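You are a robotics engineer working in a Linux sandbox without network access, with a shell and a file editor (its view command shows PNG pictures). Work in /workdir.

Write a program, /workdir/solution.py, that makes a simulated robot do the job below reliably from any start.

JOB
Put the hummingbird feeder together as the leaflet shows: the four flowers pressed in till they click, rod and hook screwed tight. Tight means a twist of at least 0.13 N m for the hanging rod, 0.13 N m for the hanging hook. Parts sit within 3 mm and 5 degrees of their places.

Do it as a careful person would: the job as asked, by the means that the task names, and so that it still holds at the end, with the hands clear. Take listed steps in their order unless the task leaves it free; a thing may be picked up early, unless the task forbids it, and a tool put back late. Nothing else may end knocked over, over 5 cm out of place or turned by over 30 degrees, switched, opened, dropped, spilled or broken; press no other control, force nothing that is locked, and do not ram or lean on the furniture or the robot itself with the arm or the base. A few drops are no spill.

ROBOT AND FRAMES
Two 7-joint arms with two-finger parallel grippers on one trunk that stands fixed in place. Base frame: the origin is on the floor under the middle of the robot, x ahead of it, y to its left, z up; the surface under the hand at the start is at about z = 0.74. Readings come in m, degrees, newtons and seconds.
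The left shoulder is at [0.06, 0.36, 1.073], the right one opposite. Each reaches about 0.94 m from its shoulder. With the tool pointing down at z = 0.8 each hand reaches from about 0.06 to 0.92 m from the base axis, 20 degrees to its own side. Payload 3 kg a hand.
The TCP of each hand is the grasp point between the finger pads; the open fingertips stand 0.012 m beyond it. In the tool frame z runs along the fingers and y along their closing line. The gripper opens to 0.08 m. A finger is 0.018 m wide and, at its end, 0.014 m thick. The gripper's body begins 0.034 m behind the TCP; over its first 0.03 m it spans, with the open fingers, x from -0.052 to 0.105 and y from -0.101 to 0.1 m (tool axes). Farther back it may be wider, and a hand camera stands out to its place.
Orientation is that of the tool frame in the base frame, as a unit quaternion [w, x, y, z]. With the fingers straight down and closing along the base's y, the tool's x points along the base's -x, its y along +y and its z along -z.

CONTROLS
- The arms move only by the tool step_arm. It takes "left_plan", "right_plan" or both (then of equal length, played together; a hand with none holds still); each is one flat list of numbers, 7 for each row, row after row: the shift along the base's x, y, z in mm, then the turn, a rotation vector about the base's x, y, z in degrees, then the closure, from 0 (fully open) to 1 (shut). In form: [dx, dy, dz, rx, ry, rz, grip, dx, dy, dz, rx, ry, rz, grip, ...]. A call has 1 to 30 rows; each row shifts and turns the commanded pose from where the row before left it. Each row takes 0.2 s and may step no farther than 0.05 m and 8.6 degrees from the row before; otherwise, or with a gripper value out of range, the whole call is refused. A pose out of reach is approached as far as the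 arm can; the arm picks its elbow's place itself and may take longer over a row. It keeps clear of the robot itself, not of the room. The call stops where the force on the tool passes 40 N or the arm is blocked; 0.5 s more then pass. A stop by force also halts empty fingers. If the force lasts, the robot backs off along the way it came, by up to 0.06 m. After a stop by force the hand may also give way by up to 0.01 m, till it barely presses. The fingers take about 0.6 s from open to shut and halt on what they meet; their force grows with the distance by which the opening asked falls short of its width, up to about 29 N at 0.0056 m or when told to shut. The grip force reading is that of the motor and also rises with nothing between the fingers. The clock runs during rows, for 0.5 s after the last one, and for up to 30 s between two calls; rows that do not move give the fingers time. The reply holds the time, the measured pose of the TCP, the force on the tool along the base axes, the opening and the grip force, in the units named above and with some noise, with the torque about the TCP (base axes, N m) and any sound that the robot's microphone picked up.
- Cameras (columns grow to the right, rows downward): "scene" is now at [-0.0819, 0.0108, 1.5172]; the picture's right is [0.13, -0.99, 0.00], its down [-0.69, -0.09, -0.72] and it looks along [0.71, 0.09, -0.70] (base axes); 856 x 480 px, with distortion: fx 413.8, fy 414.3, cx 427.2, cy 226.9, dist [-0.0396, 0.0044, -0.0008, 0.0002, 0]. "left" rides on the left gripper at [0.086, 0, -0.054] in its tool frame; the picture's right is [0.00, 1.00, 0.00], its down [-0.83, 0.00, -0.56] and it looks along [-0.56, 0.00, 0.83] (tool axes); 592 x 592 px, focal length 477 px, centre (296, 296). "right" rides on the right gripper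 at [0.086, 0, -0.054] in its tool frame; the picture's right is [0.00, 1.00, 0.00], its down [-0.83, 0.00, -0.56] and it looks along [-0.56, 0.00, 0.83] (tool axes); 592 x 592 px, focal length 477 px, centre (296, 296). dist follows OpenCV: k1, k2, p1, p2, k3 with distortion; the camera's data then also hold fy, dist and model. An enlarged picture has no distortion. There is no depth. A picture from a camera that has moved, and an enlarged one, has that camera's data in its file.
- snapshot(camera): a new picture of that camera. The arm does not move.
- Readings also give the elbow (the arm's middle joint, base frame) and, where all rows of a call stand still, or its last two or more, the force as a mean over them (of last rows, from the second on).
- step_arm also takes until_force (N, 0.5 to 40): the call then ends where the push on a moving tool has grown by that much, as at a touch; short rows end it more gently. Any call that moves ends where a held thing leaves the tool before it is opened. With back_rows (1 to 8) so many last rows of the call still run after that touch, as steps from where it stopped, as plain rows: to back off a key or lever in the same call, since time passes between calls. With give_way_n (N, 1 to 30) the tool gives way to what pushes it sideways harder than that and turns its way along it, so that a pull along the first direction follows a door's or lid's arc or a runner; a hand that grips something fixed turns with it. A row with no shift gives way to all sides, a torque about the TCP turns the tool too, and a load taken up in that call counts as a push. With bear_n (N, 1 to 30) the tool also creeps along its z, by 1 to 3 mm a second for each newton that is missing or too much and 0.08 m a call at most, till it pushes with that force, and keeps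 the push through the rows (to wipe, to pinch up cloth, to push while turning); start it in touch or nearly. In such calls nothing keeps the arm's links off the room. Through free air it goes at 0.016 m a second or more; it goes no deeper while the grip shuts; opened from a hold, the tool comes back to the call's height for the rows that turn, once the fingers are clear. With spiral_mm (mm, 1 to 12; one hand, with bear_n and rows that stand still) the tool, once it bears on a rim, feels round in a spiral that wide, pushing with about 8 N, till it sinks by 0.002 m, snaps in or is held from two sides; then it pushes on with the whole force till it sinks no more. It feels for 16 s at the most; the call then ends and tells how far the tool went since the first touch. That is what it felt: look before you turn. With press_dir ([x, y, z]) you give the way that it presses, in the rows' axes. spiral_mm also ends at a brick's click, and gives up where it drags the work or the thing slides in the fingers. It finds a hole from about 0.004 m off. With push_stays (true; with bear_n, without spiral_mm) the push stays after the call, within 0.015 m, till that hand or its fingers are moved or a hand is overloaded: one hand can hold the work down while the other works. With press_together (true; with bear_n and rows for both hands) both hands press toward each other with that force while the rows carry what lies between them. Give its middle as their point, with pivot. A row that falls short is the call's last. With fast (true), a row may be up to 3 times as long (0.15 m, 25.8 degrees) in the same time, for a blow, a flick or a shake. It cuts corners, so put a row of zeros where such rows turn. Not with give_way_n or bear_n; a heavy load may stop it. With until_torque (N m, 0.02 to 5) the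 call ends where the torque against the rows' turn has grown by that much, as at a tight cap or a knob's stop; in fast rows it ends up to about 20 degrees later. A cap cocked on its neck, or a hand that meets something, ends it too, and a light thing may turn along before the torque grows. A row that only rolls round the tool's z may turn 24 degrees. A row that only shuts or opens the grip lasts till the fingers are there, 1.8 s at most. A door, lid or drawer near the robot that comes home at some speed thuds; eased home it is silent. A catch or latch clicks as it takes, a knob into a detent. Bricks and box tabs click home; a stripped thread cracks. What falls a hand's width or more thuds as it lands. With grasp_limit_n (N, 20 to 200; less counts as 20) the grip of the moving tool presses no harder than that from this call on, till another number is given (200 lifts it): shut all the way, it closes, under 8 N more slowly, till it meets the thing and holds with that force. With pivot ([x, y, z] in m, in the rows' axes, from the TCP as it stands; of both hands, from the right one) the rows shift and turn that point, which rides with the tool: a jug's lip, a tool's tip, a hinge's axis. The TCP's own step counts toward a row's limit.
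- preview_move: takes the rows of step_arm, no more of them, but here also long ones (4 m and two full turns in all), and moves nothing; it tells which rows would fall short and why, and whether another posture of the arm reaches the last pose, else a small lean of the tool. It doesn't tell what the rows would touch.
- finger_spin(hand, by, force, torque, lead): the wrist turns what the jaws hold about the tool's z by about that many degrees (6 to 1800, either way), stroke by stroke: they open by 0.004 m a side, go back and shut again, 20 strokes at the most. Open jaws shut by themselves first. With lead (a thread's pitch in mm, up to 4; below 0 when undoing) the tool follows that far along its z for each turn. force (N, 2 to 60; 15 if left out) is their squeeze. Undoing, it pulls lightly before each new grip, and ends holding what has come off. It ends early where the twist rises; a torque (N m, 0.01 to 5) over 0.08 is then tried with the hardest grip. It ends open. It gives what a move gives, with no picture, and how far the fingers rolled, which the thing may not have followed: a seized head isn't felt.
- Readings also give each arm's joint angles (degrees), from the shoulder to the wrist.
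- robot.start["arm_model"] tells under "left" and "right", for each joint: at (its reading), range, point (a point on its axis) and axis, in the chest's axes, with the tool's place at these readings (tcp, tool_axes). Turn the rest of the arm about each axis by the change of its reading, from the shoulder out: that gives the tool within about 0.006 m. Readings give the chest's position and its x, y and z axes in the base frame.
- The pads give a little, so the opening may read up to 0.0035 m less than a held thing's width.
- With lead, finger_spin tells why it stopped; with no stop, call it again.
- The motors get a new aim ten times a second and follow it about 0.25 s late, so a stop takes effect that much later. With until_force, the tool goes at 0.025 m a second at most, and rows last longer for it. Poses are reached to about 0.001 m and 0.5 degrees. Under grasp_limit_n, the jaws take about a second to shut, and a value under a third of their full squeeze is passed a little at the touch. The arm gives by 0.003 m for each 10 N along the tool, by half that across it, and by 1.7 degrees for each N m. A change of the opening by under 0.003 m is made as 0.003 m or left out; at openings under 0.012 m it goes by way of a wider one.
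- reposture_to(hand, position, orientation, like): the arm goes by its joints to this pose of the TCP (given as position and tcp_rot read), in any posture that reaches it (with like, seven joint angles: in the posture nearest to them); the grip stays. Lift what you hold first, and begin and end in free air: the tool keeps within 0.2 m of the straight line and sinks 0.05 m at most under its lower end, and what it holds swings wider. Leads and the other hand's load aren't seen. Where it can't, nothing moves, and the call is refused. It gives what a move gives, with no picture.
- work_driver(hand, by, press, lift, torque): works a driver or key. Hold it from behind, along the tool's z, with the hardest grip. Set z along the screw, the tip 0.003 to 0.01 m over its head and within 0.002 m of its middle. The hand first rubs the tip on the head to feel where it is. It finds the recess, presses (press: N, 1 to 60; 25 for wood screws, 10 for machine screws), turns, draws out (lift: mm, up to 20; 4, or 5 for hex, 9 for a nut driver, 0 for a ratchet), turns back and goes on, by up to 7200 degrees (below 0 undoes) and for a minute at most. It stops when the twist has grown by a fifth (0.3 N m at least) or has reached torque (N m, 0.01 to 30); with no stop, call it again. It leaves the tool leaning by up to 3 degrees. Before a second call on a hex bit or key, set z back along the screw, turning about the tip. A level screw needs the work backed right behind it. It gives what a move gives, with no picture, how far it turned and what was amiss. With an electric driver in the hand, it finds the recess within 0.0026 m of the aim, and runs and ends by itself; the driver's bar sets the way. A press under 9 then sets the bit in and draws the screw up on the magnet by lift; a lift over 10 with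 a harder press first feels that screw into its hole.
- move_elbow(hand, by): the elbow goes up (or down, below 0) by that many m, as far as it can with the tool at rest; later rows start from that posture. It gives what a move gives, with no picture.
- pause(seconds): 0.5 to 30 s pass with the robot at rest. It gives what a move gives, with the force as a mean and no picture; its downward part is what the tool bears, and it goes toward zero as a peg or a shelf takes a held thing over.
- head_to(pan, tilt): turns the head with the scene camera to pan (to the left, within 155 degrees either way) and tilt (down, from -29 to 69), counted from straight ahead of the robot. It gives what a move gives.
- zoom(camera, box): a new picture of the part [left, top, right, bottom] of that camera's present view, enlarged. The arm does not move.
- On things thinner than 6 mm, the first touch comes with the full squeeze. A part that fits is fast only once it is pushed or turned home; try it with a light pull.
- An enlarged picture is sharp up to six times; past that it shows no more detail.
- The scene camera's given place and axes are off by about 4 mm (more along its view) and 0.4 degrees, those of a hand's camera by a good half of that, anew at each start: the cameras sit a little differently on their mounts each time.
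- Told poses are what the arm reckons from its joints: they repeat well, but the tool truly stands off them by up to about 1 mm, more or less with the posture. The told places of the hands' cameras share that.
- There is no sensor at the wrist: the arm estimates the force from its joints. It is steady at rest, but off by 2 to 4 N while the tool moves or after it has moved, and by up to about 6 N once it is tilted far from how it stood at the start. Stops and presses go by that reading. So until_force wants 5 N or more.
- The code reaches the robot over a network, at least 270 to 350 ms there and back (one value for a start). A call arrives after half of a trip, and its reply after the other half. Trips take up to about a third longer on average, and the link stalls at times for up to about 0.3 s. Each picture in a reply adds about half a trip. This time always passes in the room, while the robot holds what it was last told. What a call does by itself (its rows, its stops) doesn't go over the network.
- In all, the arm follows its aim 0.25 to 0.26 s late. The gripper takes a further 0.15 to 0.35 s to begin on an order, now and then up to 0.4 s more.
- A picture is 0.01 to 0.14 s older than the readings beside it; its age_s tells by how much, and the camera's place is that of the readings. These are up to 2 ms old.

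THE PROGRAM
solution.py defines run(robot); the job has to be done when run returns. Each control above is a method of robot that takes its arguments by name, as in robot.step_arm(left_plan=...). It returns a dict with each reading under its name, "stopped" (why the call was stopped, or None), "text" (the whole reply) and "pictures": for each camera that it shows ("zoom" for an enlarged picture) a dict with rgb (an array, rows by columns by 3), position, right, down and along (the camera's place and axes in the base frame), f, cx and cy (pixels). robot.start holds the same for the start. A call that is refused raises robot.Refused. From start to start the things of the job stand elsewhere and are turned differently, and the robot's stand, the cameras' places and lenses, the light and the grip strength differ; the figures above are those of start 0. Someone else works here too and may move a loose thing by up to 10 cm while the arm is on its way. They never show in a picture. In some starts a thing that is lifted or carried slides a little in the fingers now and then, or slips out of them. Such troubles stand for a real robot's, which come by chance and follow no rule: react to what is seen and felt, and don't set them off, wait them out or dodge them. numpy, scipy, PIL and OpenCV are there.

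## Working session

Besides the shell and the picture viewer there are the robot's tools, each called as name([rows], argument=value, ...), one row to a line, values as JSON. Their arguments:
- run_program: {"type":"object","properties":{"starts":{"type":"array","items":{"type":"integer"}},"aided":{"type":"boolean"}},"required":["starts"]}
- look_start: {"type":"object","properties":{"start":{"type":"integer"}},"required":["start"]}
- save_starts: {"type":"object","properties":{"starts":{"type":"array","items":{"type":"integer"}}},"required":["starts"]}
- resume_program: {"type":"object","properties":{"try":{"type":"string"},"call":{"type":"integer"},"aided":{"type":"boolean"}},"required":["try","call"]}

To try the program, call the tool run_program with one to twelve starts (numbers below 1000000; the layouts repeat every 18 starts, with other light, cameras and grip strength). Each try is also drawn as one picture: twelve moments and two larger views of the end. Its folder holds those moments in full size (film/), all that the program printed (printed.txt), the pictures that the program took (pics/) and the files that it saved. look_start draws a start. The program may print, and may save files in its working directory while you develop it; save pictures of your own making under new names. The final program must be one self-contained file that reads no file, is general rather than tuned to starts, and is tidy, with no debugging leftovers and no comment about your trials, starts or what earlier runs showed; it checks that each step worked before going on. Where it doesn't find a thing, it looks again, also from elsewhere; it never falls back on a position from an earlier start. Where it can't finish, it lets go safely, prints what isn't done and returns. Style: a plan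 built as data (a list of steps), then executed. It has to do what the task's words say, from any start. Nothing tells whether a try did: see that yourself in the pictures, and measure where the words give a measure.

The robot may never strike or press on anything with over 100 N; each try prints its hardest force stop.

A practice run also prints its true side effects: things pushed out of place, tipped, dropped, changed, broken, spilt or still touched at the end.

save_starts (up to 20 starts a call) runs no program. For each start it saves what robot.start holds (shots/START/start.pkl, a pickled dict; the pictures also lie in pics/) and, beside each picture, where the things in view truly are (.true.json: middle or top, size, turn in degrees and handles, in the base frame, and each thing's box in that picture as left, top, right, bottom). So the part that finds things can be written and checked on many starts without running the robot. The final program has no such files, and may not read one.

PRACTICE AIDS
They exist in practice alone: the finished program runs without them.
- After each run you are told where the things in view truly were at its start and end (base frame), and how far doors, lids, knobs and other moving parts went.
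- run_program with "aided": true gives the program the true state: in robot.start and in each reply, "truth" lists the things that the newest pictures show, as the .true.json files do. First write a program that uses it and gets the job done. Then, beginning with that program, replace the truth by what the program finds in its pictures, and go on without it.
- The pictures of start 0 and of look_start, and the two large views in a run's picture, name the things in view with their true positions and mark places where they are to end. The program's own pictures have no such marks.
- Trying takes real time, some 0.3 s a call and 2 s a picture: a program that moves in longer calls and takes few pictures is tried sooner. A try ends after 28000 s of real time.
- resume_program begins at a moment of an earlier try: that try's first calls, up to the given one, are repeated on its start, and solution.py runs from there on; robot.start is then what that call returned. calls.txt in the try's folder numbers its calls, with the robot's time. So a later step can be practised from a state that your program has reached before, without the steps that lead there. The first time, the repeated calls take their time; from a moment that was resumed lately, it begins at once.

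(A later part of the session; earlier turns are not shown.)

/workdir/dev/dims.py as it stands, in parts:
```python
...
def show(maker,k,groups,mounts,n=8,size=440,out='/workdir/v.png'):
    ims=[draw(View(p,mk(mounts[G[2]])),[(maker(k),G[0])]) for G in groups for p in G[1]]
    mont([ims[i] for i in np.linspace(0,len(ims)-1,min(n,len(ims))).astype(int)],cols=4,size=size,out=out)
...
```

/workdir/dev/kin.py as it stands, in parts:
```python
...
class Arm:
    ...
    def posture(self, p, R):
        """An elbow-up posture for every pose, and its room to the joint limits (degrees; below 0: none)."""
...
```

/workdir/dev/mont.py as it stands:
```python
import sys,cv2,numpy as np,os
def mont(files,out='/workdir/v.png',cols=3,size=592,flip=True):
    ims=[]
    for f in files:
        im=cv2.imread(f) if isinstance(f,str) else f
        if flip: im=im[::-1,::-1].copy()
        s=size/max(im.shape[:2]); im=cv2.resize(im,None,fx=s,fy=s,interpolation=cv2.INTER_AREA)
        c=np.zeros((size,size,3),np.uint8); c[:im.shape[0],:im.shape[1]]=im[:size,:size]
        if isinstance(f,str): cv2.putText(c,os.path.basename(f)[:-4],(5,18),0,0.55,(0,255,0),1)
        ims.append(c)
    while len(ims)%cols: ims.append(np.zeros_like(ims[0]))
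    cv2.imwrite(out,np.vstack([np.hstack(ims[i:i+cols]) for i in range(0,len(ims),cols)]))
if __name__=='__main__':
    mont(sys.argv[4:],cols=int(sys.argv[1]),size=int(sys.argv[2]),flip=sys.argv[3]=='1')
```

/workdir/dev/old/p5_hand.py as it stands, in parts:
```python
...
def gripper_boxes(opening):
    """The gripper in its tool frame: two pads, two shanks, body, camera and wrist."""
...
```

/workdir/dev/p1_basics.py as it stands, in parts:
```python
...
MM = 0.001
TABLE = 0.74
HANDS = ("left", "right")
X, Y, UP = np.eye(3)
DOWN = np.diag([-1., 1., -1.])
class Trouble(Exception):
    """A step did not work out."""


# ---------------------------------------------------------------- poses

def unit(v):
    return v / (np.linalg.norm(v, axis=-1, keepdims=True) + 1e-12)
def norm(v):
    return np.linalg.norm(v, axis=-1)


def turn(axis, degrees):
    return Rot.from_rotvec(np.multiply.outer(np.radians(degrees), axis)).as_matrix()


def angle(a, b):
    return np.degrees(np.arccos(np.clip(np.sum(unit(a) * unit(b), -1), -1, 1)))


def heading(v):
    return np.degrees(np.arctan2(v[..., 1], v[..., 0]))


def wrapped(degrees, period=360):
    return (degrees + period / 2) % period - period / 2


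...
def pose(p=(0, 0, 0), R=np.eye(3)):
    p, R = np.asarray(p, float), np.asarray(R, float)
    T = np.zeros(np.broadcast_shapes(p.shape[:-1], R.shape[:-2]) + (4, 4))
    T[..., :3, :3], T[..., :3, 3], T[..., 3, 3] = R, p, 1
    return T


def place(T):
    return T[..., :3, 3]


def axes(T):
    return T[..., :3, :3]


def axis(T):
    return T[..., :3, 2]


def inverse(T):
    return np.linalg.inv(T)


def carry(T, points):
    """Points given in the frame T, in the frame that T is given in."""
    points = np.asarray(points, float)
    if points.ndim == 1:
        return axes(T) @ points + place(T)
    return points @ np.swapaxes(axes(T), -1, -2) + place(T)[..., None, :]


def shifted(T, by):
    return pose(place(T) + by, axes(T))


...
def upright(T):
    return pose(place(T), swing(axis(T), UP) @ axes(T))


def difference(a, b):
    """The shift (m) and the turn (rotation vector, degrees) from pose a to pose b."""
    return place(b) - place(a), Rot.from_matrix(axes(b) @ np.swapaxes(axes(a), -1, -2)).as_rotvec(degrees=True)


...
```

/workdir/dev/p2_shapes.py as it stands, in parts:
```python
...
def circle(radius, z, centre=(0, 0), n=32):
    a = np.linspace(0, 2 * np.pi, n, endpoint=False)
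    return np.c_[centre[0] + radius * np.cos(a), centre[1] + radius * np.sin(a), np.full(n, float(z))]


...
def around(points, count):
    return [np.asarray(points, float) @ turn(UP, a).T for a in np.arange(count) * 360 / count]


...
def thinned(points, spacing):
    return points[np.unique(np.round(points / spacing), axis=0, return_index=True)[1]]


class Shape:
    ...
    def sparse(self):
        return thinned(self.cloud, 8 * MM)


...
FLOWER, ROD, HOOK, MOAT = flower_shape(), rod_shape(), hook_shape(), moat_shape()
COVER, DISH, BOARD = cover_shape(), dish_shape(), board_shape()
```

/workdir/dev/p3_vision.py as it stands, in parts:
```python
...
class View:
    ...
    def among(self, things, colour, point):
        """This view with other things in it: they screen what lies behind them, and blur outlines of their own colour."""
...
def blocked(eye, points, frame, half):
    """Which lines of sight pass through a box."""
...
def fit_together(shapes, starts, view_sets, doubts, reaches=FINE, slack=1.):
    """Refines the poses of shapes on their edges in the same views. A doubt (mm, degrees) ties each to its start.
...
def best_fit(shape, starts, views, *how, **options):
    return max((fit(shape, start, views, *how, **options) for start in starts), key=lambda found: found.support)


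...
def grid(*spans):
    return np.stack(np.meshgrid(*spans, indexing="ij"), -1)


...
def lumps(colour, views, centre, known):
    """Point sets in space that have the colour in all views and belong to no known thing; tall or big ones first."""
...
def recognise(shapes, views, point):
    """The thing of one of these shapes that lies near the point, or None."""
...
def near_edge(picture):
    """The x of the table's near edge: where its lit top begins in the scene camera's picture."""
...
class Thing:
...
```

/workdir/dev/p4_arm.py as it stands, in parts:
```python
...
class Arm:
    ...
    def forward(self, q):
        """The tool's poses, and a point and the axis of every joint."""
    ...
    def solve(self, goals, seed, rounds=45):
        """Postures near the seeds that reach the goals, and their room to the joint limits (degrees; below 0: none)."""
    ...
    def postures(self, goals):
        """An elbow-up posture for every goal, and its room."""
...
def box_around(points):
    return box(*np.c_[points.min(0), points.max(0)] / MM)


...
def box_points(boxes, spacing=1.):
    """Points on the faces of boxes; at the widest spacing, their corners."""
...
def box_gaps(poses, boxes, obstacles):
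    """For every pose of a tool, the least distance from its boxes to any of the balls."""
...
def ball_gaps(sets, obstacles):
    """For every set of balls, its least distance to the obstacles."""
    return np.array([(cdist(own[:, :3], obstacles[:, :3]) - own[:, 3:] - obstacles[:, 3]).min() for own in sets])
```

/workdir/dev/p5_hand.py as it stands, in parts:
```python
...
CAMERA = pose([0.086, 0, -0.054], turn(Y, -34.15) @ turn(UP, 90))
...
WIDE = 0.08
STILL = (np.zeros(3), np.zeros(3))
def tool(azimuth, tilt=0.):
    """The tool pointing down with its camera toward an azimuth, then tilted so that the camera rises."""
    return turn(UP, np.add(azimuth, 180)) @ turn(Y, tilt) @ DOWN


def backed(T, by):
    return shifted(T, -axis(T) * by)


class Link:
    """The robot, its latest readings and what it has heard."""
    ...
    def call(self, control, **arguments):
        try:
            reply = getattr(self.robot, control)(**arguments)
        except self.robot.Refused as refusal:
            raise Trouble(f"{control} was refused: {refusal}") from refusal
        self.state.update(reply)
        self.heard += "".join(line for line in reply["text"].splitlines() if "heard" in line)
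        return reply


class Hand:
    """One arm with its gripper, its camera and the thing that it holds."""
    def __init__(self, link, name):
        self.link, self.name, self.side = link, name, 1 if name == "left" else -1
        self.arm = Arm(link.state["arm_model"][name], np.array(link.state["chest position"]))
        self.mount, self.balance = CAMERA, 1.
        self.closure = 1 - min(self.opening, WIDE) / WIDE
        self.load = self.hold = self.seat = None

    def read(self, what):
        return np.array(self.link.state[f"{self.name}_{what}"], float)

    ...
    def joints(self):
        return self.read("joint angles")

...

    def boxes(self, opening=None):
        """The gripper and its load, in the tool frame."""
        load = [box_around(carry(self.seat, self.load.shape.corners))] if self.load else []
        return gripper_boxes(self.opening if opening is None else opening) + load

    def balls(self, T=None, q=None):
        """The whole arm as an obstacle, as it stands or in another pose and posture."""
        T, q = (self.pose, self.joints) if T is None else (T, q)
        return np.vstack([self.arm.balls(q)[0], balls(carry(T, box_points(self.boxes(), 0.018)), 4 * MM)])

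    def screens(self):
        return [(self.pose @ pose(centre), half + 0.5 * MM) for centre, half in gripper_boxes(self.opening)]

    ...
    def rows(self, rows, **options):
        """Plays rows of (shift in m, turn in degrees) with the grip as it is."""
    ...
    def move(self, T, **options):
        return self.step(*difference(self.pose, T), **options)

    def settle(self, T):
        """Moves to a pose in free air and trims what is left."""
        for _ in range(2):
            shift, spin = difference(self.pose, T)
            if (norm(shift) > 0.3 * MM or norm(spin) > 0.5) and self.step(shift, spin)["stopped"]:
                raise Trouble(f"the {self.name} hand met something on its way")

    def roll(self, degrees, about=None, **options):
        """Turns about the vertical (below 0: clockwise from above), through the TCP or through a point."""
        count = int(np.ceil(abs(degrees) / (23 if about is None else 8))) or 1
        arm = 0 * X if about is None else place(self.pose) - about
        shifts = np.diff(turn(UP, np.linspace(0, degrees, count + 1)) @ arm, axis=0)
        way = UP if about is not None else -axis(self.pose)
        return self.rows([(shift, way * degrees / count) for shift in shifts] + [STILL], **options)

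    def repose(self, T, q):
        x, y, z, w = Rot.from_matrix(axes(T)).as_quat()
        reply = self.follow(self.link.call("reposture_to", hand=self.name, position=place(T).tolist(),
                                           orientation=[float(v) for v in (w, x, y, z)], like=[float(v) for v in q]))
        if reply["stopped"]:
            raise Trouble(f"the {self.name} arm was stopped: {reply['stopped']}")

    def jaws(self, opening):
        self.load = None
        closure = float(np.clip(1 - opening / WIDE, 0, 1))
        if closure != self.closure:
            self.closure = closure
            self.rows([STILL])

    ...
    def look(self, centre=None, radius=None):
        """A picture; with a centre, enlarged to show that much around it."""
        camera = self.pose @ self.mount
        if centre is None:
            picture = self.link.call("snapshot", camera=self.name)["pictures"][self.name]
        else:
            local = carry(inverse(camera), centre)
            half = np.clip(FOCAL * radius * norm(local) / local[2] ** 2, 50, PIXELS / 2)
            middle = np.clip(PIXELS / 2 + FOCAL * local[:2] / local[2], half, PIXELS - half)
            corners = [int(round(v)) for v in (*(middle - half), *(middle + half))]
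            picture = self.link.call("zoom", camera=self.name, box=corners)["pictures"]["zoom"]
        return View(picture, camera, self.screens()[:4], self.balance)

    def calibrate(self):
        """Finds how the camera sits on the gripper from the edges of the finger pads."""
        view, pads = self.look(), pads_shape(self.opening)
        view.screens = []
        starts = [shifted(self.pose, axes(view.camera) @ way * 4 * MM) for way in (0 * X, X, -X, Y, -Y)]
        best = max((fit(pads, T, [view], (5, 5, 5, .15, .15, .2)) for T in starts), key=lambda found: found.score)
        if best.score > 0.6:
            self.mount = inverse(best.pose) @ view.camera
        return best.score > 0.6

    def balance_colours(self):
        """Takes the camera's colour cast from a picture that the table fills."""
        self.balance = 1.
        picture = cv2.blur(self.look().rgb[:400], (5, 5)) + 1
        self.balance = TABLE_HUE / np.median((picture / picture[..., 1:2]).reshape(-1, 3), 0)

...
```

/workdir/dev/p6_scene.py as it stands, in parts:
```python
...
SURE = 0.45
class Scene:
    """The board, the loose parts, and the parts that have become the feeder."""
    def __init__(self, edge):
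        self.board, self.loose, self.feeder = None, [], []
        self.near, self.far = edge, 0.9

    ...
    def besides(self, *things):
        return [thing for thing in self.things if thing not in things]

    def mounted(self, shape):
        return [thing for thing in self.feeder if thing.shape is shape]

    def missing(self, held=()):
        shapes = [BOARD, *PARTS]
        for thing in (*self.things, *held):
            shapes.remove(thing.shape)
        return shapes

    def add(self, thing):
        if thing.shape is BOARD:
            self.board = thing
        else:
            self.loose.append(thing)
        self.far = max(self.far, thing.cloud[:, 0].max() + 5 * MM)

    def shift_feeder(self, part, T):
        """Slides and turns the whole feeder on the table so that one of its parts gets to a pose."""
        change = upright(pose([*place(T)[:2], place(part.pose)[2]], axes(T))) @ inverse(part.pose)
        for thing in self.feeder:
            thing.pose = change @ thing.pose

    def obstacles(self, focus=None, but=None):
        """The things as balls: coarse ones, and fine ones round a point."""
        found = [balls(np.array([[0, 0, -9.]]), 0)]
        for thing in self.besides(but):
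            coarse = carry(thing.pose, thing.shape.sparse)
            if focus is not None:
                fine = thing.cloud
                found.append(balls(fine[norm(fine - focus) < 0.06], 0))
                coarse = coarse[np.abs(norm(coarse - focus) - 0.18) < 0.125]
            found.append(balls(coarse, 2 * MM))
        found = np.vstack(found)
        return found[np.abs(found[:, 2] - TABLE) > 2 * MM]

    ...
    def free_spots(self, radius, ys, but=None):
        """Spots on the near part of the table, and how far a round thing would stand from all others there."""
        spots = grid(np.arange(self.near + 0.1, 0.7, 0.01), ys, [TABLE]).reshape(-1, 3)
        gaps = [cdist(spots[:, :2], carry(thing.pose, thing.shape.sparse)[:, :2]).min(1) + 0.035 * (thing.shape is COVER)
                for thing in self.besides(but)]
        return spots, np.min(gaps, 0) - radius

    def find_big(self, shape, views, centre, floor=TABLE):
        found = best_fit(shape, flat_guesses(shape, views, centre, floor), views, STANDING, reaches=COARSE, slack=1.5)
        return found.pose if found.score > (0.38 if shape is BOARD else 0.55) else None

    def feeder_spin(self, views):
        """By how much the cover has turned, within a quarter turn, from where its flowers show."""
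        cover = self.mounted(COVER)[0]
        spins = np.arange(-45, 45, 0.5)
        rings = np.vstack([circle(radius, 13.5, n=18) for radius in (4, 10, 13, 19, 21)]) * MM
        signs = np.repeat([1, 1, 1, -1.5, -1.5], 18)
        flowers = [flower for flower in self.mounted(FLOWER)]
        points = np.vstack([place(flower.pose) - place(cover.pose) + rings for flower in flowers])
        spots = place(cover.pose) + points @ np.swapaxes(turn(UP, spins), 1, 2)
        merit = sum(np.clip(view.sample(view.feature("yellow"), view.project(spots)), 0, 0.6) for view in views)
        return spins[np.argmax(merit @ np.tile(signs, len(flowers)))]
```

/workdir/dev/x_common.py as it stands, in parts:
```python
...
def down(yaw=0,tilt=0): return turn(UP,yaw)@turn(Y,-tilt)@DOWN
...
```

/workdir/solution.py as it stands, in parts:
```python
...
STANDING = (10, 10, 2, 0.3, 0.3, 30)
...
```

```bash
cd /workdir; python3 - <<'E'
p='/workdir/dev/p1_basics.py'; s=open(p).read()
s=s.replace('''    """A step did not work out."""
''','''    """A step did not work out."""


class Refusal(Trouble):
    """The robot did not accept a call."""
''')
open(p,'w').write(s)
p='/workdir/dev/p5_hand.py'; s=open(p).read()
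s=s.replace('raise Trouble(f"{control} was refused','raise Refusal(f"{control} was refused')
a=s.index('    def boxes(self'); b=s.index('    def screens(self')
s=s[:a]+'''    def boxes(self):
        """The gripper and its load, in the tool frame."""
        load = [box_around(carry(self.seat, self.load.shape.corners))] if self.load else []
        return gripper_boxes(self.opening) + load

    def shell(self, T=None):
        """The gripper and its load as an obstacle, where they are or in another pose."""
        return balls(carry(self.pose if T is None else T, box_points(self.boxes(), 0.014)), 2 * MM)

    def links(self):
        return self.arm.balls(self.joints)[0]

'''+s[b:]
s=s.replace("        self.mount, self.balance = CAMERA, 1.\n","        self.mount, self.calibrated, self.balance = CAMERA, False, None\n")
s=s.replace("self.screens()[:4], self.balance)","self.screens()[:4], 1 if self.balance is None else self.balance)")
s=s.replace('''        if best.score > 0.6:
            self.mount = inverse(best.pose) @ view.camera
        return best.score > 0.6
''','''        if best.score > 0.6:
            self.mount, self.calibrated = inverse(best.pose) @ view.camera, True
''')
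s=s.replace("        self.balance = 1.\n        picture","        picture")
open(p,'w').write(s)
p='/workdir/dev/p6_scene.py'; s=open(p).read()
s=s.replace("flowers = [flower for flower in self.mounted(FLOWER)]","flowers = self.mounted(FLOWER)")
open(p,'w').write(s)
E
cat > dev/p7_planner.py <<'E'
# ---------------------------------------------------------------- choosing grips, postures and paths

class Hold:
    """The grips on one section of a part, as poses of the TCP in the part's frame.

    The jaws close across the part's axis on `width`; the fingers reach to `level` on that axis, from above or below.
    A part can be mounted from a grip whose tilt lies within `final`; from any other it has to be handed over.
    """

    def __init__(self, width, play, level, tilts, final=(1, 0), below=False, spins=range(0, 360, 15), backs=(0, 2, 4)):
        self.width, self.opening, self.level = width * MM, (width + play) * MM, level * MM
        self.least = max(width - 4.5, 1.5) * MM
        tilt, spin, back = grid(tilts, spins, backs).reshape(-1, 3).T
        R, side = turn(Y, tilt) @ DOWN, np.where(tilt < 0, -1, 1)
        corner = np.outer(side * np.interp(np.abs(tilt), [0, 20, 45, 70, 90], [9, 4.5, 0.5, -4, -8]), X)
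        offset = np.einsum("nij,nj->ni", R, np.c_[-9 * side, 0 * side, 12 + back])
        self.grips = pose(UP * self.level, turn(UP, spin) @ turn(X, 180 * below)) @ pose((corner - offset) * MM, R)
        self.final = (final[0] <= tilt) & (tilt <= final[1])
        self.costs = 0.25 * back + np.where(self.final, (tilt / 55) ** 2, 3)
        self.plain = self.final & (back == 0) & (np.abs(tilt) < 15)
        self.boxes = gripper_boxes(self.opening, self.width)


SLANTS, SIDEWAYS = range(-90, 91, 10), (-90, -80, -70, -60, 60, 70, 80, 90)
HOLDS = {
    DISH: [Hold(13.5, 16, 35.5, range(-30, 31, 10), (-30, 30), backs=[0])],
    COVER: [Hold(29, 16, 15.5, range(-20, 21, 10), (-20, 20), backs=[0])],
    FLOWER: [Hold(16, 8, 14.5, SLANTS, (-22, 45)), Hold(8.8, 8, 7.1, SLANTS, below=True, backs=(0, 2))],
    ROD: [Hold(20.7, 10, 85, [0], (0, 0), backs=[0]), Hold(5.4, 11, 38, SIDEWAYS)],
    MOAT: [Hold(49.5, 10, 7, SLANTS, (-15, 30)), Hold(49.5, 10, 18, SLANTS, below=True)],
    HOOK: [Hold(4, 12, 41.5, [0], (0, 0), spins=(0, 180), backs=[0]), Hold(21.8, 7, 0, SIDEWAYS),
           Hold(21.8, 7, 14, SLANTS, below=True)],
}
APPROACH = 0.05
Option = namedtuple("Option", "cost index pose posture")
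Pickup = namedtuple("Pickup", "cost hand thing hold grip final posture")
Meeting = namedtuple("Meeting", "cost giver taker hold grip")


def tightness(gaps, ample=6 * MM):
    """What it costs to pass that close to something."""
    return np.where(gaps > ample / 8, 6 * np.maximum(1 - gaps / ample, 0) ** 2, np.inf)


def raised(T, height):
    return shifted(T, np.multiply.outer(np.maximum(height - place(T)[..., 2], 0), UP))


def spun(poses, step=15):
    """The poses, each turned in steps about the vertical through it."""
    poses = np.reshape(poses, (-1, 1, 4, 4))
    return pose(place(poses), turn(UP, np.arange(0, 360, step)) @ axes(poses)).reshape(-1, 4, 4)


class Planner:
    """Picks the cheapest of many candidate poses; moves nothing."""

    def __init__(self, scene, hands):
        self.scene, self.hands = scene, hands

    def other(self, hand):
        return self.hands[hand is self.hands[0]]

    def clearance(self, poses, boxes, obstacles, ample=6 * MM):
        """The cost of the poses for their nearness to the table and the obstacles."""
        costs = tightness(self.scene.room(poses, boxes) * 1.5, ample)
        open_ = np.isfinite(costs)
        costs[open_] += tightness(box_gaps(poses[open_], boxes, obstacles), ample)
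        return costs

    def options(self, hand, poses, costs, links=None, shell=None, count=120):
        """The poses that the arm reaches, clear of another arm's links and shell; the cheapest first."""
        stretch = norm(place(backed(poses, 0.207)) - hand.arm.points[0])
        order = np.argsort(costs + np.maximum(stretch - 0.7, 0) * 20 + (stretch > 0.81) * 1e3)[:count]
        order = order[np.isfinite(costs[order])]
        if not len(order):
            return []
        q, room = hand.arm.postures(poses[order])
        total = costs[order] + np.where(room > 3, 25 / (np.abs(room) + 3), np.inf)
        if links is not None:
            gaps = ball_gaps(hand.arm.balls(q), np.vstack([links, shell]))
            total += tightness(np.minimum(gaps, box_gaps(poses[order], hand.boxes(), links)) - 0.02, 0.05)
        return [Option(total[i], order[i], poses[order[i]], q[i]) for i in np.argsort(total) if np.isfinite(total[i])]

    def pickups(self, thing):
        """The best few ways for either hand to take a loose thing."""
        obstacles, found = self.scene.obstacles(thing.middle, but=thing), []
        for hold in HOLDS[thing.shape]:
            poses = thing.pose @ hold.grips
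            costs = hold.costs + (angle(axis(poses), -UP) / 70) ** 2
            costs[angle(axis(poses), -UP) > 78] = np.inf
            own = balls(thinned(thing.cloud, 3 * MM), 0)
            for lift, boxes, others in ((0, hold.boxes, obstacles), (0.02, hold.boxes, obstacles), (0, hold.boxes[2:], own)):
                open_ = np.isfinite(costs)
                added = self.clearance(shifted(poses[open_], UP * lift), boxes, others)
                costs[open_] += added if lift == 0 and others is obstacles else np.where(np.isfinite(added), 0, np.inf)
            for hand in self.hands:
                for final in (True, False):
                    options = self.options(hand, poses, np.where(hold.final == final, costs, np.inf))
                    found += [Pickup(best.cost, hand, thing, hold, hold.grips[best.index], final, best.posture)
                              for best in options[:12:4]]
        return found

    def pickup(self, things, seats):
        """The cheapest way to take one of the things from which it can be brought to one of the seats."""
        ways = sorted((way for thing in things for way in self.pickups(thing)), key=lambda way: way.cost)
        best = (np.inf, None)
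        for way in ways[:24]:
            if way.cost < best[0] - 1.5:
                onward = (self.delivery(way.hand, way.hold, inverse(way.grip), seats) if way.final else
                          self.meeting(way.hand, way.thing.shape, way.hold, inverse(way.grip)))
                if onward:
                    best = min(best, (way.cost + onward.cost, way), key=lambda pair: pair[0])
        return best[1] or next(iter(ways), None)

    def delivery(self, hand, hold, seat, seats):
        """The best pose of the tool for setting its load onto one of the seats; its camera faces the other hand."""
        poses = spun(seats) @ inverse(seat)
        costs = self.clearance(poses, hold.boxes, self.scene.obstacles(place(seats).mean(0)))
        costs += 0.4 * (1 - hand.side * axes(poses)[:, 1, 0])
        return next(iter(self.options(hand, poses, costs)), None)

    def meeting(self, giver, shape, given, seat):
        """Poses in which the other hand can take the giver's load by its final hold."""
        taker, hold = self.other(giver), HOLDS[shape][0]
        fingers = balls(carry(inverse(seat), box_points(given.boxes, 5 * MM)), 0)
        grips = hold.grips[hold.plain]
        beside = tightness(box_gaps(grips, hold.boxes, fingers), 12 * MM) + hold.costs[hold.plain] * 10
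        keep = np.argsort(beside)[:24]
        grips, beside = grips[keep], beside[keep]
        azimuth, slant, spin, y, z = grid(taker.side * np.array([50, 90, 130]), (10, 40, 70, 100), range(0, 360, 30),
                                          (-0.15, -0.03), (0.9, 0.97, 1.04)).reshape(-1, 5).T
        parts = pose(np.c_[0 * y + self.scene.near + 0.18, y, z], turn(UP, azimuth) @ turn(Y, slant) @ turn(UP, spin))
        obstacles, poses = self.scene.obstacles()[::3], parts @ inverse(seat)
        costs = (z - 0.9) * 6 + (angle(axis(poses), -giver.side * Y - UP) / 60) ** 2 + (slant / 110) ** 2
        costs[np.argsort(costs)[400:]] = np.inf
        open_ = np.isfinite(costs)
        costs[open_] += self.clearance(poses[open_], given.boxes, obstacles, 0.06)
        found = []
        for offer in self.options(giver, poses, costs)[:24:2]:
            takes = parts[offer.index] @ grips
            shell = balls(carry(offer.pose, box_points(given.boxes, 0.03)), 0)
            costs = beside + self.clearance(takes, hold.boxes, obstacles, 0.06)
            for take in self.options(taker, takes, costs, giver.arm.balls(offer.posture)[0], shell)[:1]:
                found.append(Meeting(offer.cost + take.cost, offer, take, hold, grips[take.index]))
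        return min(found, key=lambda meeting: meeting.cost, default=None)

    def lookout(self, worker, points):
        """A pose from which the other hand's camera sees the points past the worker, across the worker's own view."""
        watcher, focus = self.other(worker), points.mean(0)
        azimuth, elevation, distance = grid(range(0, 360, 15), (18, 26, 36), (0.27, 0.34)).reshape(-1, 3).T
        R = tool(azimuth, elevation - 44)
        eyes = focus + turn(UP, azimuth) @ turn(Y, -elevation) @ X * distance[:, None]
        poses = np.concatenate([[watcher.pose], pose(eyes - R @ place(CAMERA), R)])
        costs = self.clearance(poses, gripper_boxes(WIDE), np.vstack([self.scene.obstacles()[::2], worker.shell()]), 0.07)
        screens, own = worker.screens()[4:], place(worker.pose @ CAMERA) - focus
        for i in np.flatnonzero(np.isfinite(costs)):
            camera = poses[i] @ CAMERA
            way = place(camera) - focus
            hidden = np.any([blocked(place(camera), points, *screen) for screen in screens], 0)
            costs[i] += (12 * hidden.mean() + ((angle(way, own) - 95) / 35) ** 2 + (angle(axis(camera), -way) / 22) ** 4
                         + 5 * norm(way) + ((angle(way, UP) - 62) / 15) ** 2 + 0.7 * (i > 0))
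        return next(iter(self.options(watcher, poses, costs, worker.links(), worker.shell())), None)

    def leaning(self, worker):
        """A pose in which the other hand's shut fingers bear on the cover between two flowers while the worker turns."""
        helper, cover = self.other(worker), self.scene.mounted(COVER)[0]
        gap, aside, tilt = grid((45, 135, 225, 315), range(-60, 61, 10), (-36, -40, -44)).reshape(-1, 3).T
        gap = gap + heading(axes(cover.pose) @ X)
        R = tool(gap + aside, tilt)
        poses = pose(place(cover.pose) + turn(UP, gap) @ [0.047, 0, 0.0125] - R @ [0.009, 0, 0.012], R)
        shell = np.vstack([worker.shell(worker.pose @ pose(R=turn(UP, spin))) for spin in (0, 20, 40)])
        boxes = gripper_boxes(0)
        costs = self.clearance(shifted(poses, UP * 5 * MM), boxes, self.scene.obstacles(place(cover.pose))) + (aside / 60) ** 2
        costs += tightness(box_gaps(poses, boxes, shell), 0.04)
        return next(iter(self.options(helper, poses, costs, worker.links(), shell[::3])), None)

    def route(self, hand, goal, posture):
        """Poses and postures by which the arm gets to the goal: straight up, across by its joints, straight down."""
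        other, boxes = self.other(hand), hand.boxes()
        things, arm = self.scene.obstacles(but=hand.load), np.vstack([other.links(), other.shell()[::2]])
        for height in (0, 0.86, 0.92, 0.98, 1.05):
            ends = raised(np.array([hand.pose, goal]), height)
            q, room = hand.arm.solve(ends, [hand.joints, posture], rounds=8)
            if room[1] < 0:
                continue
            path = np.vstack([np.linspace(hand.joints, q[0], 5), np.linspace(*q, 35), np.linspace(q[1], posture, 5)])
            poses = hand.arm.forward(path)[0]
            way = np.r_[0, np.cumsum(norm(np.diff(carry(poses, box_points(boxes)), axis=0)).max(1))]
            gaps = np.minimum(box_gaps(poses, boxes, things), self.scene.room(poses, boxes))
            need = np.minimum(np.minimum(gaps[0] + 0.1 * way, gaps[-1] + 0.1 * (way[-1] - way)), 0.035) - 2 * MM
            apart = np.minimum(box_gaps(poses, boxes, arm), ball_gaps(hand.arm.balls(path), arm))
            if np.all(gaps >= need) and apart.min() > min(apart[0] - 2 * MM, 0.02):
                return ends, q


E
cat > dev/p8_builder.py <<'E'
# ---------------------------------------------------------------- doing the work

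SWEEPS = [((0.73, 0.28), (130, -130)), ((0.73, -0.1), (130, -130)), ((0.62, 0.08), (130, -130)),
          ((0.68, -0.22), (150, -100)), ((0.74, 0.1), (115, -155)), ((0.64, -0.08), (115, -155)), ((0.66, 0.32), (115, -155))]
HOVER = 0.014
POKES = [0 * X, 0 * X, *around(X * 1.2 * MM, 5), *around(X * 2.2 * MM, 7)]
TIGHTEN_AT = {"left": 20, "right": -60}
TWIST = 0.2


class Builder:
    """The skills of the two hands."""

    def __init__(self, robot):
        self.link = Link(robot)
        self.hands = [Hand(self.link, name) for name in HANDS]
        self.scene = Scene(near_edge(robot.start["pictures"]["scene"]))
        self.planner = Planner(self.scene, self.hands)
        self.other = self.planner.other
        self.part = None

    # ------------------------------------------------------------ getting about

    def travel(self, hand, goal, posture=None, yielding=True):
        """Takes a hand to a pose in free air; if the other arm is in the way, that is parked first."""
        q, room = hand.arm.postures(goal) if posture is None else hand.arm.solve(goal, posture, rounds=8)
        if room[0] < 0:
            raise Trouble(f"a pose is out of the {hand.name} hand's reach")
        if norm(np.r_[difference(hand.pose, goal)] / np.repeat([2 * MM, 1], 3)) < 1:
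            return
        route = self.planner.route(hand, goal, q[0])
        if not route and yielding:
            self.park(self.other(hand), False)
            route = self.planner.route(hand, goal, q[0])
        if not route and norm(place(goal) - place(self.parking(hand))) > 0.01:
            self.park(hand, False)
            route = self.planner.route(hand, goal, q[0])
        if not route:
            raise Trouble(f"there is no free way for the {hand.name} arm")
        (start, end), postures = route
        if norm(place(start) - place(hand.pose)) > 3 * MM:
            hand.move(start, pace=0.035)
        try:
            hand.repose(end, postures[1])
        except Refusal:
            for between in np.linspace(*postures, 4)[1:]:
                hand.repose(hand.arm.forward(between)[0][0], between)
        if norm(place(goal) - place(end)) > 3 * MM and hand.move(goal)["stopped"]:
            raise Trouble(f"the {hand.name} hand met something on its way")

    def parking(self, hand):
        return pose([0.45, hand.side * 0.45, 1.02], DOWN)

    def park(self, hand, yielding=True):
        self.travel(hand, self.parking(hand), yielding=yielding)

    def withdraw(self, hand, opening):
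        hand.jaws(opening)
        hand.move(backed(hand.pose, APPROACH))

    # ------------------------------------------------------------ finding things

    def overlook(self, centre, azimuths):
        """Two pictures of the table round a centre, from two sides."""
        pairs = sorted(zip(self.hands, azimuths), key=lambda pair: pair[0].side * (place(pair[0].pose)[1] - centre[1]))
        for first, (hand, azimuth) in zip((True, False), pairs):
            if not hand.load:
                hand.jaws(WIDE)
            self.travel(hand, pose(centre + turn(UP, azimuth) @ [0.2, 0, 0.375], tool(azimuth)), yielding=first)
        for hand in self.hands:
            if not hand.calibrated and not hand.load:
                hand.calibrate()
            if hand.balance is None:
                hand.balance_colours()
        return [hand.look() for hand in self.hands]

    def survey(self):
        """Finds the board and all loose parts anew, looking from further places till none is missing."""
        scene = self.scene
        sweeps = SWEEPS[1:] + SWEEPS[:1] if scene.mounted(COVER) else SWEEPS
        before, scene.board, scene.loose = scene.besides(*scene.feeder), None, []
        scene.unseen = before
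        for centre, azimuths in sweeps:
            centre = np.array([*centre, TABLE])
            try:
                views = self.overlook(centre, azimuths)
            except Trouble:
                continue
            self.find_feeder(views, centre)
            for shape in {DISH, COVER, BOARD}.intersection(scene.missing()):
                found = scene.find_big(shape, views, centre)
                if found is not None and abs(place(found)[1] - centre[1]) < 0.24:
                    scene.add(Thing(shape, found))
            if centre[1] < 0.2 or (centre[:2] != SWEEPS[0][0]).any() or scene.mounted(COVER):
                self.find_small(views, centre)
            if not scene.missing():
                break
        scene.unseen = []

    def find_small(self, views, centre):
        scene, tried = self.scene, []
        for colour in ("yellow", "red"):
            while shapes := {shape for shape in scene.missing() if shape.colour == colour and shape is not COVER}:
                middles = [(lump.min(0) + lump.max(0)) / 2 for lump in lumps(colour, views, centre, scene.things)]
                point = next((p for p in middles if all(norm(p - q) > 0.015 for q in tried)), None)
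                if point is None:
                    break
                radius = max(shape.radius for shape in shapes) + 0.025
                thing = recognise(shapes, [hand.look(point, radius).among(scene.things, colour, point) for hand in self.hands], point)
                if thing:
                    scene.add(thing)
                else:
                    tried.append(point)

    def find_feeder(self, views, centre):
        """Takes up the feeder's place and turn from pictures in which it may have moved; tells whether it showed."""
        scene = self.scene
        if not scene.feeder:
            return False
        base = (scene.mounted(COVER) or scene.feeder)[0]
        found = scene.find_big(base.shape, views, centre, place(base.pose)[2])
        if found is None:
            return False
        spin = wrapped(heading(axes(found) @ X) - heading(axes(base.pose) @ X), 90)
        scene.shift_feeder(base, pose(place(found), axes(base.pose)))
        if scene.mounted(FLOWER):
            spin = scene.feeder_spin(views, 180)
        scene.shift_feeder(base, base.pose @ pose(R=turn(UP, spin)))
        return True

    def sight(self, hand, thing, doubt, starts=None):
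        """Brings a thing's pose up to date from the hand's own camera, close by."""
        view = hand.look(thing.middle, thing.shape.radius + 0.012)
        view = view.among(self.scene.besides(thing), thing.shape.colour, thing.middle)
        found = best_fit(thing.shape, [thing.pose] if starts is None else starts, [view], doubt, slack=0.05)
        if found.score < SURE:
            raise Trouble(f"the {thing.shape.name} is not where it should be")
        thing.pose = found.pose

    def sight_load(self, hand):
        """Finds how the load sits in the fingers, in which it may have slid or swung."""
        moves = [pose(np.array([x, 0, z]) * MM, turn(Y, spin)) for x, z, spin in
                 ((0, 0, 0), (0, 0, 15), (0, 0, -15), (0, 5, 0), (4, 0, 0), (-4, 0, 0), (0, 3, 35), (0, 3, -35))]
        self.sight(hand, hand.load, (2, 2, 2, 10, 10, 10), [hand.pose @ move @ hand.seat for move in moves])
        hand.seat = inverse(hand.pose) @ hand.load.pose

    def compare(self, hand, part, base):
        """Fits a part and the base that it goes on in pictures of both hands; returns their fits."""
        watcher, scene = self.other(hand), self.scene
        views = [hand.look(), watcher.look(carry(part.pose, UP * 5 * MM), max(part.shape.radius, 0.05) + 0.01)]
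        views[1].screens += hand.screens()
        things, doubts = (part, base), ((3, 3, 3, 8, 8, 8), (4, 4, 1, 0.3, 0.3, 4))
        for reaches in ((6, 5, 4, 3, 2), (2, 1.5, 1, 0.7, 0.7)):
            sets = [[view.among([t for t in {*scene.things, part} if t is not thing], thing.shape.colour, part.middle)
                     for view in views] for thing in things]
            fits = fit_together([t.shape for t in things], [t.pose for t in things], sets, doubts, reaches, (0.05, 2.5))
            if reaches[0] > 2:
                part.pose, views = fits[0].pose, fits[0].views
                scene.shift_feeder(base, fits[1].pose)
        return fits

    # ------------------------------------------------------------ taking and passing parts

    def close_in(self, hand, thing, hold, grip):
        """Goes from the approach pose onto a thing, with a last look at it, and shuts the jaws."""
        self.sight(hand, thing, (3, 3, 2, 3, 3, 3))
        goal = thing.pose @ grip
        hand.settle(backed(goal, 0.03))
        hand.move(goal, until_force=7)
        if norm(place(goal) - place(hand.pose)) > 3 * MM:
            hand.move(goal, until_force=7)
        if norm(place(goal) - place(hand.pose)) > 3 * MM:
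            raise Trouble(f"the {hand.name} hand met something short of the {thing.shape.name}")
        hand.take(thing, hold)

    def fetch(self, step):
        """Gets a loose part of the step's shape into a hand that can mount it; returns that hand."""
        way = self.planner.pickup([t for t in self.scene.loose if t.shape is step.shape], self.seats(step))
        if way is None:
            raise Trouble(f"no {step.shape.name} is in sight and within reach")
        hand, thing = way.hand, way.thing
        hand.jaws(way.hold.opening)
        self.travel(hand, backed(thing.pose @ way.grip, APPROACH), way.posture)
        self.close_in(hand, thing, way.hold, way.grip)
        self.scene.loose.remove(thing)
        thing.rest = axes(upright(thing.pose) if way.final else thing.pose)
        hand.step(UP * 0.05, pace=0.008)
        if step.base:
            self.sight_load(hand)
        return hand if way.final else self.hand_over(hand)

    def hand_over(self, giver):
        taker, thing = self.other(giver), giver.load
        meeting = self.planner.meeting(giver, thing.shape, giver.hold, giver.seat)
        if meeting is None:
            raise Trouble(f"the hands cannot meet to pass the {thing.shape.name}")
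        self.travel(giver, meeting.giver.pose, meeting.giver.posture)
        taker.jaws(meeting.hold.opening)
        self.travel(taker, backed(meeting.taker.pose, APPROACH), meeting.taker.posture, yielding=False)
        self.sight_load(giver)
        seen = Thing(thing.shape, thing.pose)
        self.close_in(taker, seen, meeting.hold, meeting.grip)
        seen.rest = axes(upright(seen.pose))
        self.withdraw(giver, giver.hold.opening)
        return taker

    def put_down(self, hand):
        """Lays the load on a free spot of the table, the way up that it can rest."""
        thing, hold = hand.load, hand.hold
        spots, gaps = self.scene.free_spots(thing.shape.radius, np.arange(-0.24, 0.3, 0.02))
        spot = spots[np.argmax(np.minimum(gaps, 0.09) - 0.1 * norm(spots[:, :2] - [0.65, 0]))]
        rest = pose(spot - UP * (thing.shape.corners @ thing.rest.T)[:, 2].min(), thing.rest)
        poses = spun(rest) @ inverse(hand.seat)
        poses = shifted(poses, UP * max(2 * MM - self.scene.room(poses, hold.boxes).max(), 0))
        options = self.planner.options(hand, poses, self.planner.clearance(poses, hold.boxes, self.scene.obstacles(spot)))
        if not options:
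            raise Trouble(f"there is no place to put the {thing.shape.name} down")
        self.travel(hand, shifted(options[0].pose, UP * 0.02), options[0].posture)
        hand.step(-UP * 0.021, until_force=6)
        self.scene.loose.append(thing)
        self.withdraw(hand, hold.opening)

    def recover(self):
        """Frees both hands, from whatever state they are in."""
        for hand in sorted(self.hands, key=lambda hand: hand.load is not None):
            if hand.load in self.scene.feeder or hand.load and all(h.load for h in self.hands):
                self.withdraw(hand, hand.hold.opening)
            elif hand.load:
                hand.step(UP * 0.04)
            elif box_gaps(hand.pose[None], hand.boxes(), np.vstack([self.scene.obstacles(), self.other(hand).shell()]))[0] < 0.02:
                self.withdraw(hand, hand.opening + 8 * MM if hand.closure < 1 or hand.opening > MM else 0)
        for hand in self.hands:
            if hand.load:
                self.put_down(hand)

    # ------------------------------------------------------------ mounting parts

    def seats(self, step):
        """The poses in which the step's part may end."""
        scene = self.scene
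        if step.base is None:
            dish = next((thing for thing in scene.loose if thing.shape is DISH), None)
            spots, gaps = scene.free_spots(0.096, np.arange(0, 0.24, 0.01), but=dish)
            stretch = np.max([norm(spots - hand.arm.points[0] * [1, 1, 0] - UP * TABLE) for hand in self.hands], 0)
            return pose(spots[[np.argmax(np.minimum(gaps, 0.08) - 0.1 * stretch - np.maximum(stretch - 0.74, 0))]])
        seats = scene.mounted(step.base)[0].pose @ pose(np.array(step.seats) * MM)
        return np.array([T for T in seats if all(norm(place(T) - place(t.pose)) > 0.01 for t in scene.mounted(step.shape))])

    def bring(self, hand, step):
        """Carries the load to above a seat; returns that seat."""
        seats = self.seats(step)
        best = self.planner.delivery(hand, hand.hold, hand.seat, seats)
        if best is None:
            raise Trouble(f"the {hand.name} hand cannot bring the {step.shape.name} to its place")
        self.travel(hand, shifted(best.pose, UP * (step.rim * MM + HOVER)), best.posture)
        return seats[np.argmin(norm(place(seats) - place(hand.load.pose)))]

    def watch(self, hand, seat):
        """Sets the other hand where its camera sees the load and its seat."""
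        watcher, part = self.other(hand), hand.load
        points = np.vstack([carry(part.pose, part.shape.sparse[part.shape.sparse[:, 2] < 0.025]),
                            place(seat) + circle(0.02, 0.01, n=16)])
        best = self.planner.lookout(hand, points)
        if best is None:
            raise Trouble(f"the {watcher.name} hand finds no place to watch from")
        watcher.jaws(WIDE)
        self.travel(watcher, best.pose, best.posture, yielding=False)

    def align(self, hand, base, offset):
        """Brings the load upright over its seat on the base; returns the seat as seen, or None if the base isn't there."""
        for _ in range(4):
            held, found = self.compare(hand, hand.load, base)
            if held.score < SURE:
                self.sight_load(hand)
                continue
            if found.score < SURE * 0.75:
                return None
            hand.seat = inverse(hand.pose) @ held.pose
            seat = carry(found.pose, offset)
            goal = pose([*seat[:2], place(held.pose)[2]], axes(upright(held.pose))) @ inverse(hand.seat)
            shift, spin = difference(hand.pose, goal)
            if norm(shift) < 3 * MM and norm(spin) < 2.5:
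                return seat
            hand.settle(goal)
        raise Trouble(f"the {hand.load.shape.name} does not line up with the {base.shape.name}")

    def insert(self, step):
        """Fetches the part and lowers it till it is in or over its seat; returns the hand, which still holds it."""
        hand, base = self.fetch(step), self.scene.mounted(step.base)[0]
        offset = None
        for poke in POKES:
            if offset is None:
                seat = self.bring(hand, step)
                offset = place(inverse(base.pose) @ seat)
                self.watch(hand, seat)
            seat = self.align(hand, base, offset)
            if seat is None:
                hand.step(UP * 0.04)
                centre = place(base.pose)
                if not self.find_feeder(self.overlook(np.array([*centre[:2], TABLE]), (130, -130)), centre):
                    raise Trouble("the feeder is not where it was")
                offset = None
                continue
            above = pose(seat + poke + UP * (step.rim * MM + 3 * MM), axes(upright(hand.load.pose))) @ inverse(hand.seat)
            hand.settle(above)
            for _ in range(2):
                hand.step(-UP * (place(hand.load.pose)[2] - seat[2] + MM), until_force=6)
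                if place(hand.load.pose)[2] - seat[2] < step.entered * MM:
                    self.part = Thing(step.shape, pose(carry(base.pose, offset), axes(upright(hand.load.pose))))
                    return hand
            hand.move(shifted(above, UP * (HOVER - 3 * MM)))
        raise Trouble(f"the {step.shape.name} does not go onto the {step.base.name}")

    def let_go(self, hand, step):
        """Opens the hand, draws it back and checks that the part sits in its place."""
        part, base = self.part, self.scene.mounted(step.base)[0]
        offset = place(inverse(base.pose) @ part.pose)
        self.withdraw(hand, hand.hold.opening)
        seen = Thing(part.shape, part.pose)
        found, under = self.compare(hand, seen, base)
        miss = norm(place(found.pose) - carry(under.pose, offset))
        if found.score < SURE * 0.75 or miss > 2.5 * MM or angle(axis(found.pose), UP) > 4:
            raise Trouble(f"the {part.shape.name} does not sit in its place")
        self.scene.feeder.append(Thing(part.shape, pose(carry(base.pose, offset), axes(upright(found.pose)))))

    def set_out(self, step):
        """Sets the dish where both hands can work on it."""
        hand = self.fetch(step)
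        dish, seat = hand.load, self.bring(hand, step)
        hand.step(-UP * (place(dish.pose)[2] - TABLE + 2 * MM), until_force=6)
        self.withdraw(hand, hand.hold.opening)
        dish.pose = seat
        self.sight(hand, dish, STANDING)
        self.scene.feeder.append(dish)

    def set_on(self, step):
        self.let_go(self.insert(step), step)

    def press_in(self, step):
        hand = self.insert(step)
        self.link.heard = ""
        for force in (18, 26, 35):
            hand.step(-UP * 0.02, pace=0.002, until_force=force)
            if "snap" in self.link.heard or "click" in self.link.heard:
                return self.let_go(hand, step)
        raise Trouble("the flower does not click")

    # ------------------------------------------------------------ screwing

    def screw_on(self, step):
        if not self.scene.mounted(step.shape):
            self.start_thread(self.insert(step))
        part = self.scene.mounted(step.shape)[0]
        hand = self.come_over(part)
        for _ in range(3):
            self.run_down(hand, part)
            if self.tighten(hand, part, step):
                return
        raise Trouble(f"the {step.shape.name} does not get tight")

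    def start_thread(self, hand):
        """Turns the part back, then on as far as the wrist goes, so that its thread takes before it is let go."""
        part = hand.load
        self.park(self.other(hand), False)
        hand.roll(hand.joints[6] + 190, about=place(part.pose))
        hand.roll(-295, about=place(part.pose), bear_n=7, press_dir=[0, 0, -1])
        self.scene.feeder.append(part)
        self.withdraw(hand, 0.045)

    def come_over(self, part):
        """Sets the hand that has most room there round a part on the feeder, with open jaws."""
        hold = HOLDS[part.shape][0]
        poses = upright(part.pose) @ hold.grips
        found = [(option.cost + (hand.name == "left") * 1.5 + abs(option.posture[6] + 100) / 200, hand, option)
                 for hand in self.hands for option in self.planner.options(hand, poses, np.zeros(len(poses)))]
        if not found:
            raise Trouble(f"the {part.shape.name} is out of reach")
        _, hand, best = min(found, key=lambda entry: entry[0])
        self.park(self.other(hand))
        hand.jaws(0.045)
        self.travel(hand, backed(best.pose, APPROACH), best.posture)
        self.sight_screw(hand, part)
        if hand.move(self.screw_grip(hand, part), until_force=7)["stopped"]:
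            raise Trouble(f"the {hand.name} hand met something short of the {part.shape.name}")
        return hand

    def screw_grip(self, hand, part):
        """The upright grip on a part that is nearest to the hand's pose."""
        hold = HOLDS[part.shape][0]
        spin = wrapped(heading(axes(part.pose) @ X) - hand.azimuth, 180) if part.shape.repeat else 0
        return pose(carry(part.pose, place(hold.grips[0])), tool(hand.azimuth + spin))

    def sight_screw(self, hand, part):
        """Checks that a part stands on its thread; returns by how much the feeder has turned since the last look."""
        scene, cover = self.scene, self.scene.mounted(COVER)[0]
        try:
            self.sight(hand, part, (2, 2, 1, 1, 1, 8))
        except Trouble:
            scene.feeder.remove(part)
            raise
        seen = part.pose
        scene.shift_feeder(cover, pose(place(seen), axes(cover.pose)))
        spin = scene.feeder_spin([hand.look()], 45)
        scene.shift_feeder(cover, cover.pose @ pose(R=turn(UP, spin)))
        part.pose = upright(seen)
        return spin

    def stroke(self, hand, part, degrees):
        """One turn of the part with a light push, then half a turn back with open jaws and a look."""
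        goal = self.screw_grip(hand, part)
        shift, spin = difference(hand.pose, goal)
        if norm(shift) > 0.8 * MM or norm(spin) > 1.5:
            hand.step(shift, spin)
        hand.take(part, HOLDS[part.shape][0])
        hand.roll(-degrees, bear_n=7)
        hand.jaws(0.045)
        hand.roll(180)
        return self.sight_screw(hand, part)

    def run_down(self, hand, part):
        """Screws the part down till the whole feeder turns along with it."""
        for _ in range(24):
            if abs(self.stroke(hand, part, 225 if hand.joints[6] < -120 else min(135, 105 - hand.joints[6]))) > 8:
                return
        raise Trouble(f"the {part.shape.name} does not come down on its thread")

    def tighten(self, hand, part, step):
        """Twists the seated part while the other hand holds the feeder down; tells whether the twist was felt."""
        helper = self.other(hand)
        self.stroke(hand, part, max((hand.azimuth - TIGHTEN_AT[hand.name] + 180 + 60) % 360 - 60, 10))
        hand.settle(self.screw_grip(hand, part))
        lean = self.planner.leaning(hand)
        if lean is None:
            raise Trouble("the second hand finds no place to hold the feeder")
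        helper.jaws(0)
        self.travel(helper, backed(shifted(lean.pose, UP * 8 * MM), 0.07), lean.posture, yielding=False)
        helper.move(shifted(lean.pose, UP * 8 * MM), until_force=10)
        helper.step(-UP * 0.014, until_force=5)
        helper.rows([STILL] * 4, bear_n=25, push_stays=True, press_dir=[0, 0, -1])
        for degrees in (step.past, 8, 8):
            hand.take(part, HOLDS[part.shape][0])
            hand.rows([(0 * X, -UP * degrees / 6)] * 6)
            twist = hand.twist()
            hand.jaws(0.045)
            twist -= hand.twist()
            if twist > TWIST:
                break
        helper.step(UP * 0.012)
        self.withdraw(helper, 0)
        self.park(helper, False)
        if twist > TWIST:
            self.withdraw(hand, 0.045)
        return twist > TWIST


# ---------------------------------------------------------------- the plan

# seats: places on the base; rim: height over the seat at which the part first meets the base; entered: height at
# which it is surely in (all mm); past: turn of the hand that tightens a seated screw (degrees).
Step = namedtuple("Step", "text skill shape base seats rim entered past", defaults=(None, None, 0, 0, 0))
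PLAN = [
    Step("set the dish out", Builder.set_out, DISH),
    Step("put the cover on the dish", Builder.set_on, COVER, DISH, [(0, 0, 28)], rim=22, entered=3),
    *(Step(f"press in flower {number}", Builder.press_in, FLOWER, COVER, around((52, 0, 1.9), 4), rim=8.6, entered=4)
      for number in (1, 2, 3, 4)),
    Step("screw the rod on", Builder.screw_on, ROD, COVER, [(0, 0, 24)], rim=12, entered=9, past=18),
    Step("slip the ant moat onto the rod", Builder.set_on, MOAT, ROD, [(0, 0, 94)], rim=35, entered=3),
    Step("screw the hook on", Builder.screw_on, HOOK, ROD, [(0, 0, 119)], rim=10, entered=7.5, past=26),
]
ATTEMPTS = 7


def patiently(action):
    """Repeats an action that may be interrupted by further trouble."""
    for _ in range(3):
        try:
            return action()
        except Trouble as trouble:
            print(f"  {trouble}")


def carry_out(builder, step):
    for attempt in range(ATTEMPTS):
        try:
            if attempt or not builder.scene.things:
                builder.survey()
            step.skill(builder, step)
            return True
        except Trouble as trouble:
            print(f"{step.text}: {trouble}")
            patiently(builder.recover)
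    return False


def run(robot):
    builder = Builder(robot)
    for hand in builder.hands:
        hand.calibrate()
    for number, step in enumerate(PLAN):
        if not carry_out(builder, step):
            print("Not done:", "; ".join(later.text for later in PLAN[number:]))
            break
        print("Done:", step.text)
    for hand in builder.hands:
        patiently(lambda: builder.park(hand))
E
python3 - <<'E'
p='/workdir/dev/p6_scene.py'; s=open(p).read()
s=s.replace("self.board, self.loose, self.feeder = None, [], []","self.board, self.loose, self.feeder, self.unseen = None, [], [], []")
s=s.replace('''        for thing in self.besides(but):
            coarse''','''        for thing in self.besides(but) + self.unseen:
            coarse''')
s=s.replace('''    def feeder_spin(self, views):
        """By how much the cover has turned, within a quarter turn, from where its flowers show."""''','''    def feeder_spin(self, views, most):
        """By how much the cover has turned, at the most by so many degrees, from where its flowers show."""''').replace("spins = np.arange(-45, 45, 0.5)","spins = np.arange(-most, most, 0.5)")
open(p,'w').write(s)
E
cat > dev/t_plan.py <<'E'
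import sys,time; exec(open('/workdir/dev/dv.py').read())
SH={s.name:s for s in (FLOWER,ROD,HOOK,MOAT,COVER,DISH,BOARD)}
class Rb: pass
def world(s):
    r=Rb(); r.start=load(f'shots/{s}/start.pkl'); B=Builder(r)
    for n,T in load(f'dev/world{s}.pkl')[0]: B.scene.add(Thing(SH[n],T))
    return B
if __name__=='__main__':
  for s in map(int,sys.argv[1:]):
    B=world(s); sc=B.scene; out=f'{s:2d}'; t0=time.time()
    for step in PLAN:
        seats=B.seats(step)
        w=B.planner.pickup([t for t in sc.loose if t.shape is step.shape],seats)
        if w is None: out+=f' | {step.shape.name} NONE'; t=[t for t in sc.loose if t.shape is step.shape][0]
        else:
            t=w.thing; T=t.pose@w.grip
            on=B.planner.delivery(w.hand,w.hold,inverse(w.grip),seats) if w.final else B.planner.meeting(w.hand,t.shape,w.hold,inverse(w.grip))
            gap=box_gaps(T[None],w.hold.boxes,sc.obstacles(t.middle,but=t))[0]
            out+=f" | {t.shape.name[:2]}{angle(axis(t.pose),UP):.0f} {w.hand.name[0]}{'' if w.final else 'P'} t{angle(axis(T),-UP):.0f} g{min(gap/MM,99):.0f} {w.cost:.1f}+{on.cost if on else np.inf:.1f}"
        sc.loose.remove(t); t.pose=seats[0]; sc.feeder.append(t)
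        if step.shape is DISH: out+=f' {place(t.pose)[:2].round(2)}'
    print(out,round(time.time()-t0),flush=True)
E
export OMP_NUM_THREADS=1 OPENBLAS_NUM_THREADS=1; python3 dev/t_plan.py 0
```

```text
Traceback (most recent call last):
  File "/workdir/dev/t_plan.py", line 13, in <module>
    w=B.planner.pickup([t for t in sc.loose if t.shape is step.shape],seats)
  File "/workdir/dev/p7_planner.py", line 106, in pickup
    ways = sorted((way for thing in things for way in self.pickups(thing)), key=lambda way: way.cost)
  File "/workdir/dev/p7_planner.py", line 106, in <genexpr>
    ways = sorted((way for thing in things for way in self.pickups(thing)), key=lambda way: way.cost)
                                                      ~~~~~~~~~~~~^^^^^^^
  File "/workdir/dev/p7_planner.py", line 95, in pickups
    added = self.clearance(shifted(poses[open_], UP * lift), boxes, others)
  File "/workdir/dev/p7_planner.py", line 68, in clearance
    costs[open_] += tightness(box_gaps(poses[open_], boxes, obstacles), ample)
                              ~~~~~~~~^^^^^^^^^^^^^^^^^^^^^^^^^^^^^^^^
  File "/workdir/dev/p4_arm.py", line 111, in box_gaps
    local = np.float32(np.moveaxis(carry(inverse(poses[batch]), obstacles[:, :3]), -1, 0), order="C")
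TypeError: function takes at most 1 argument (2 given)
```

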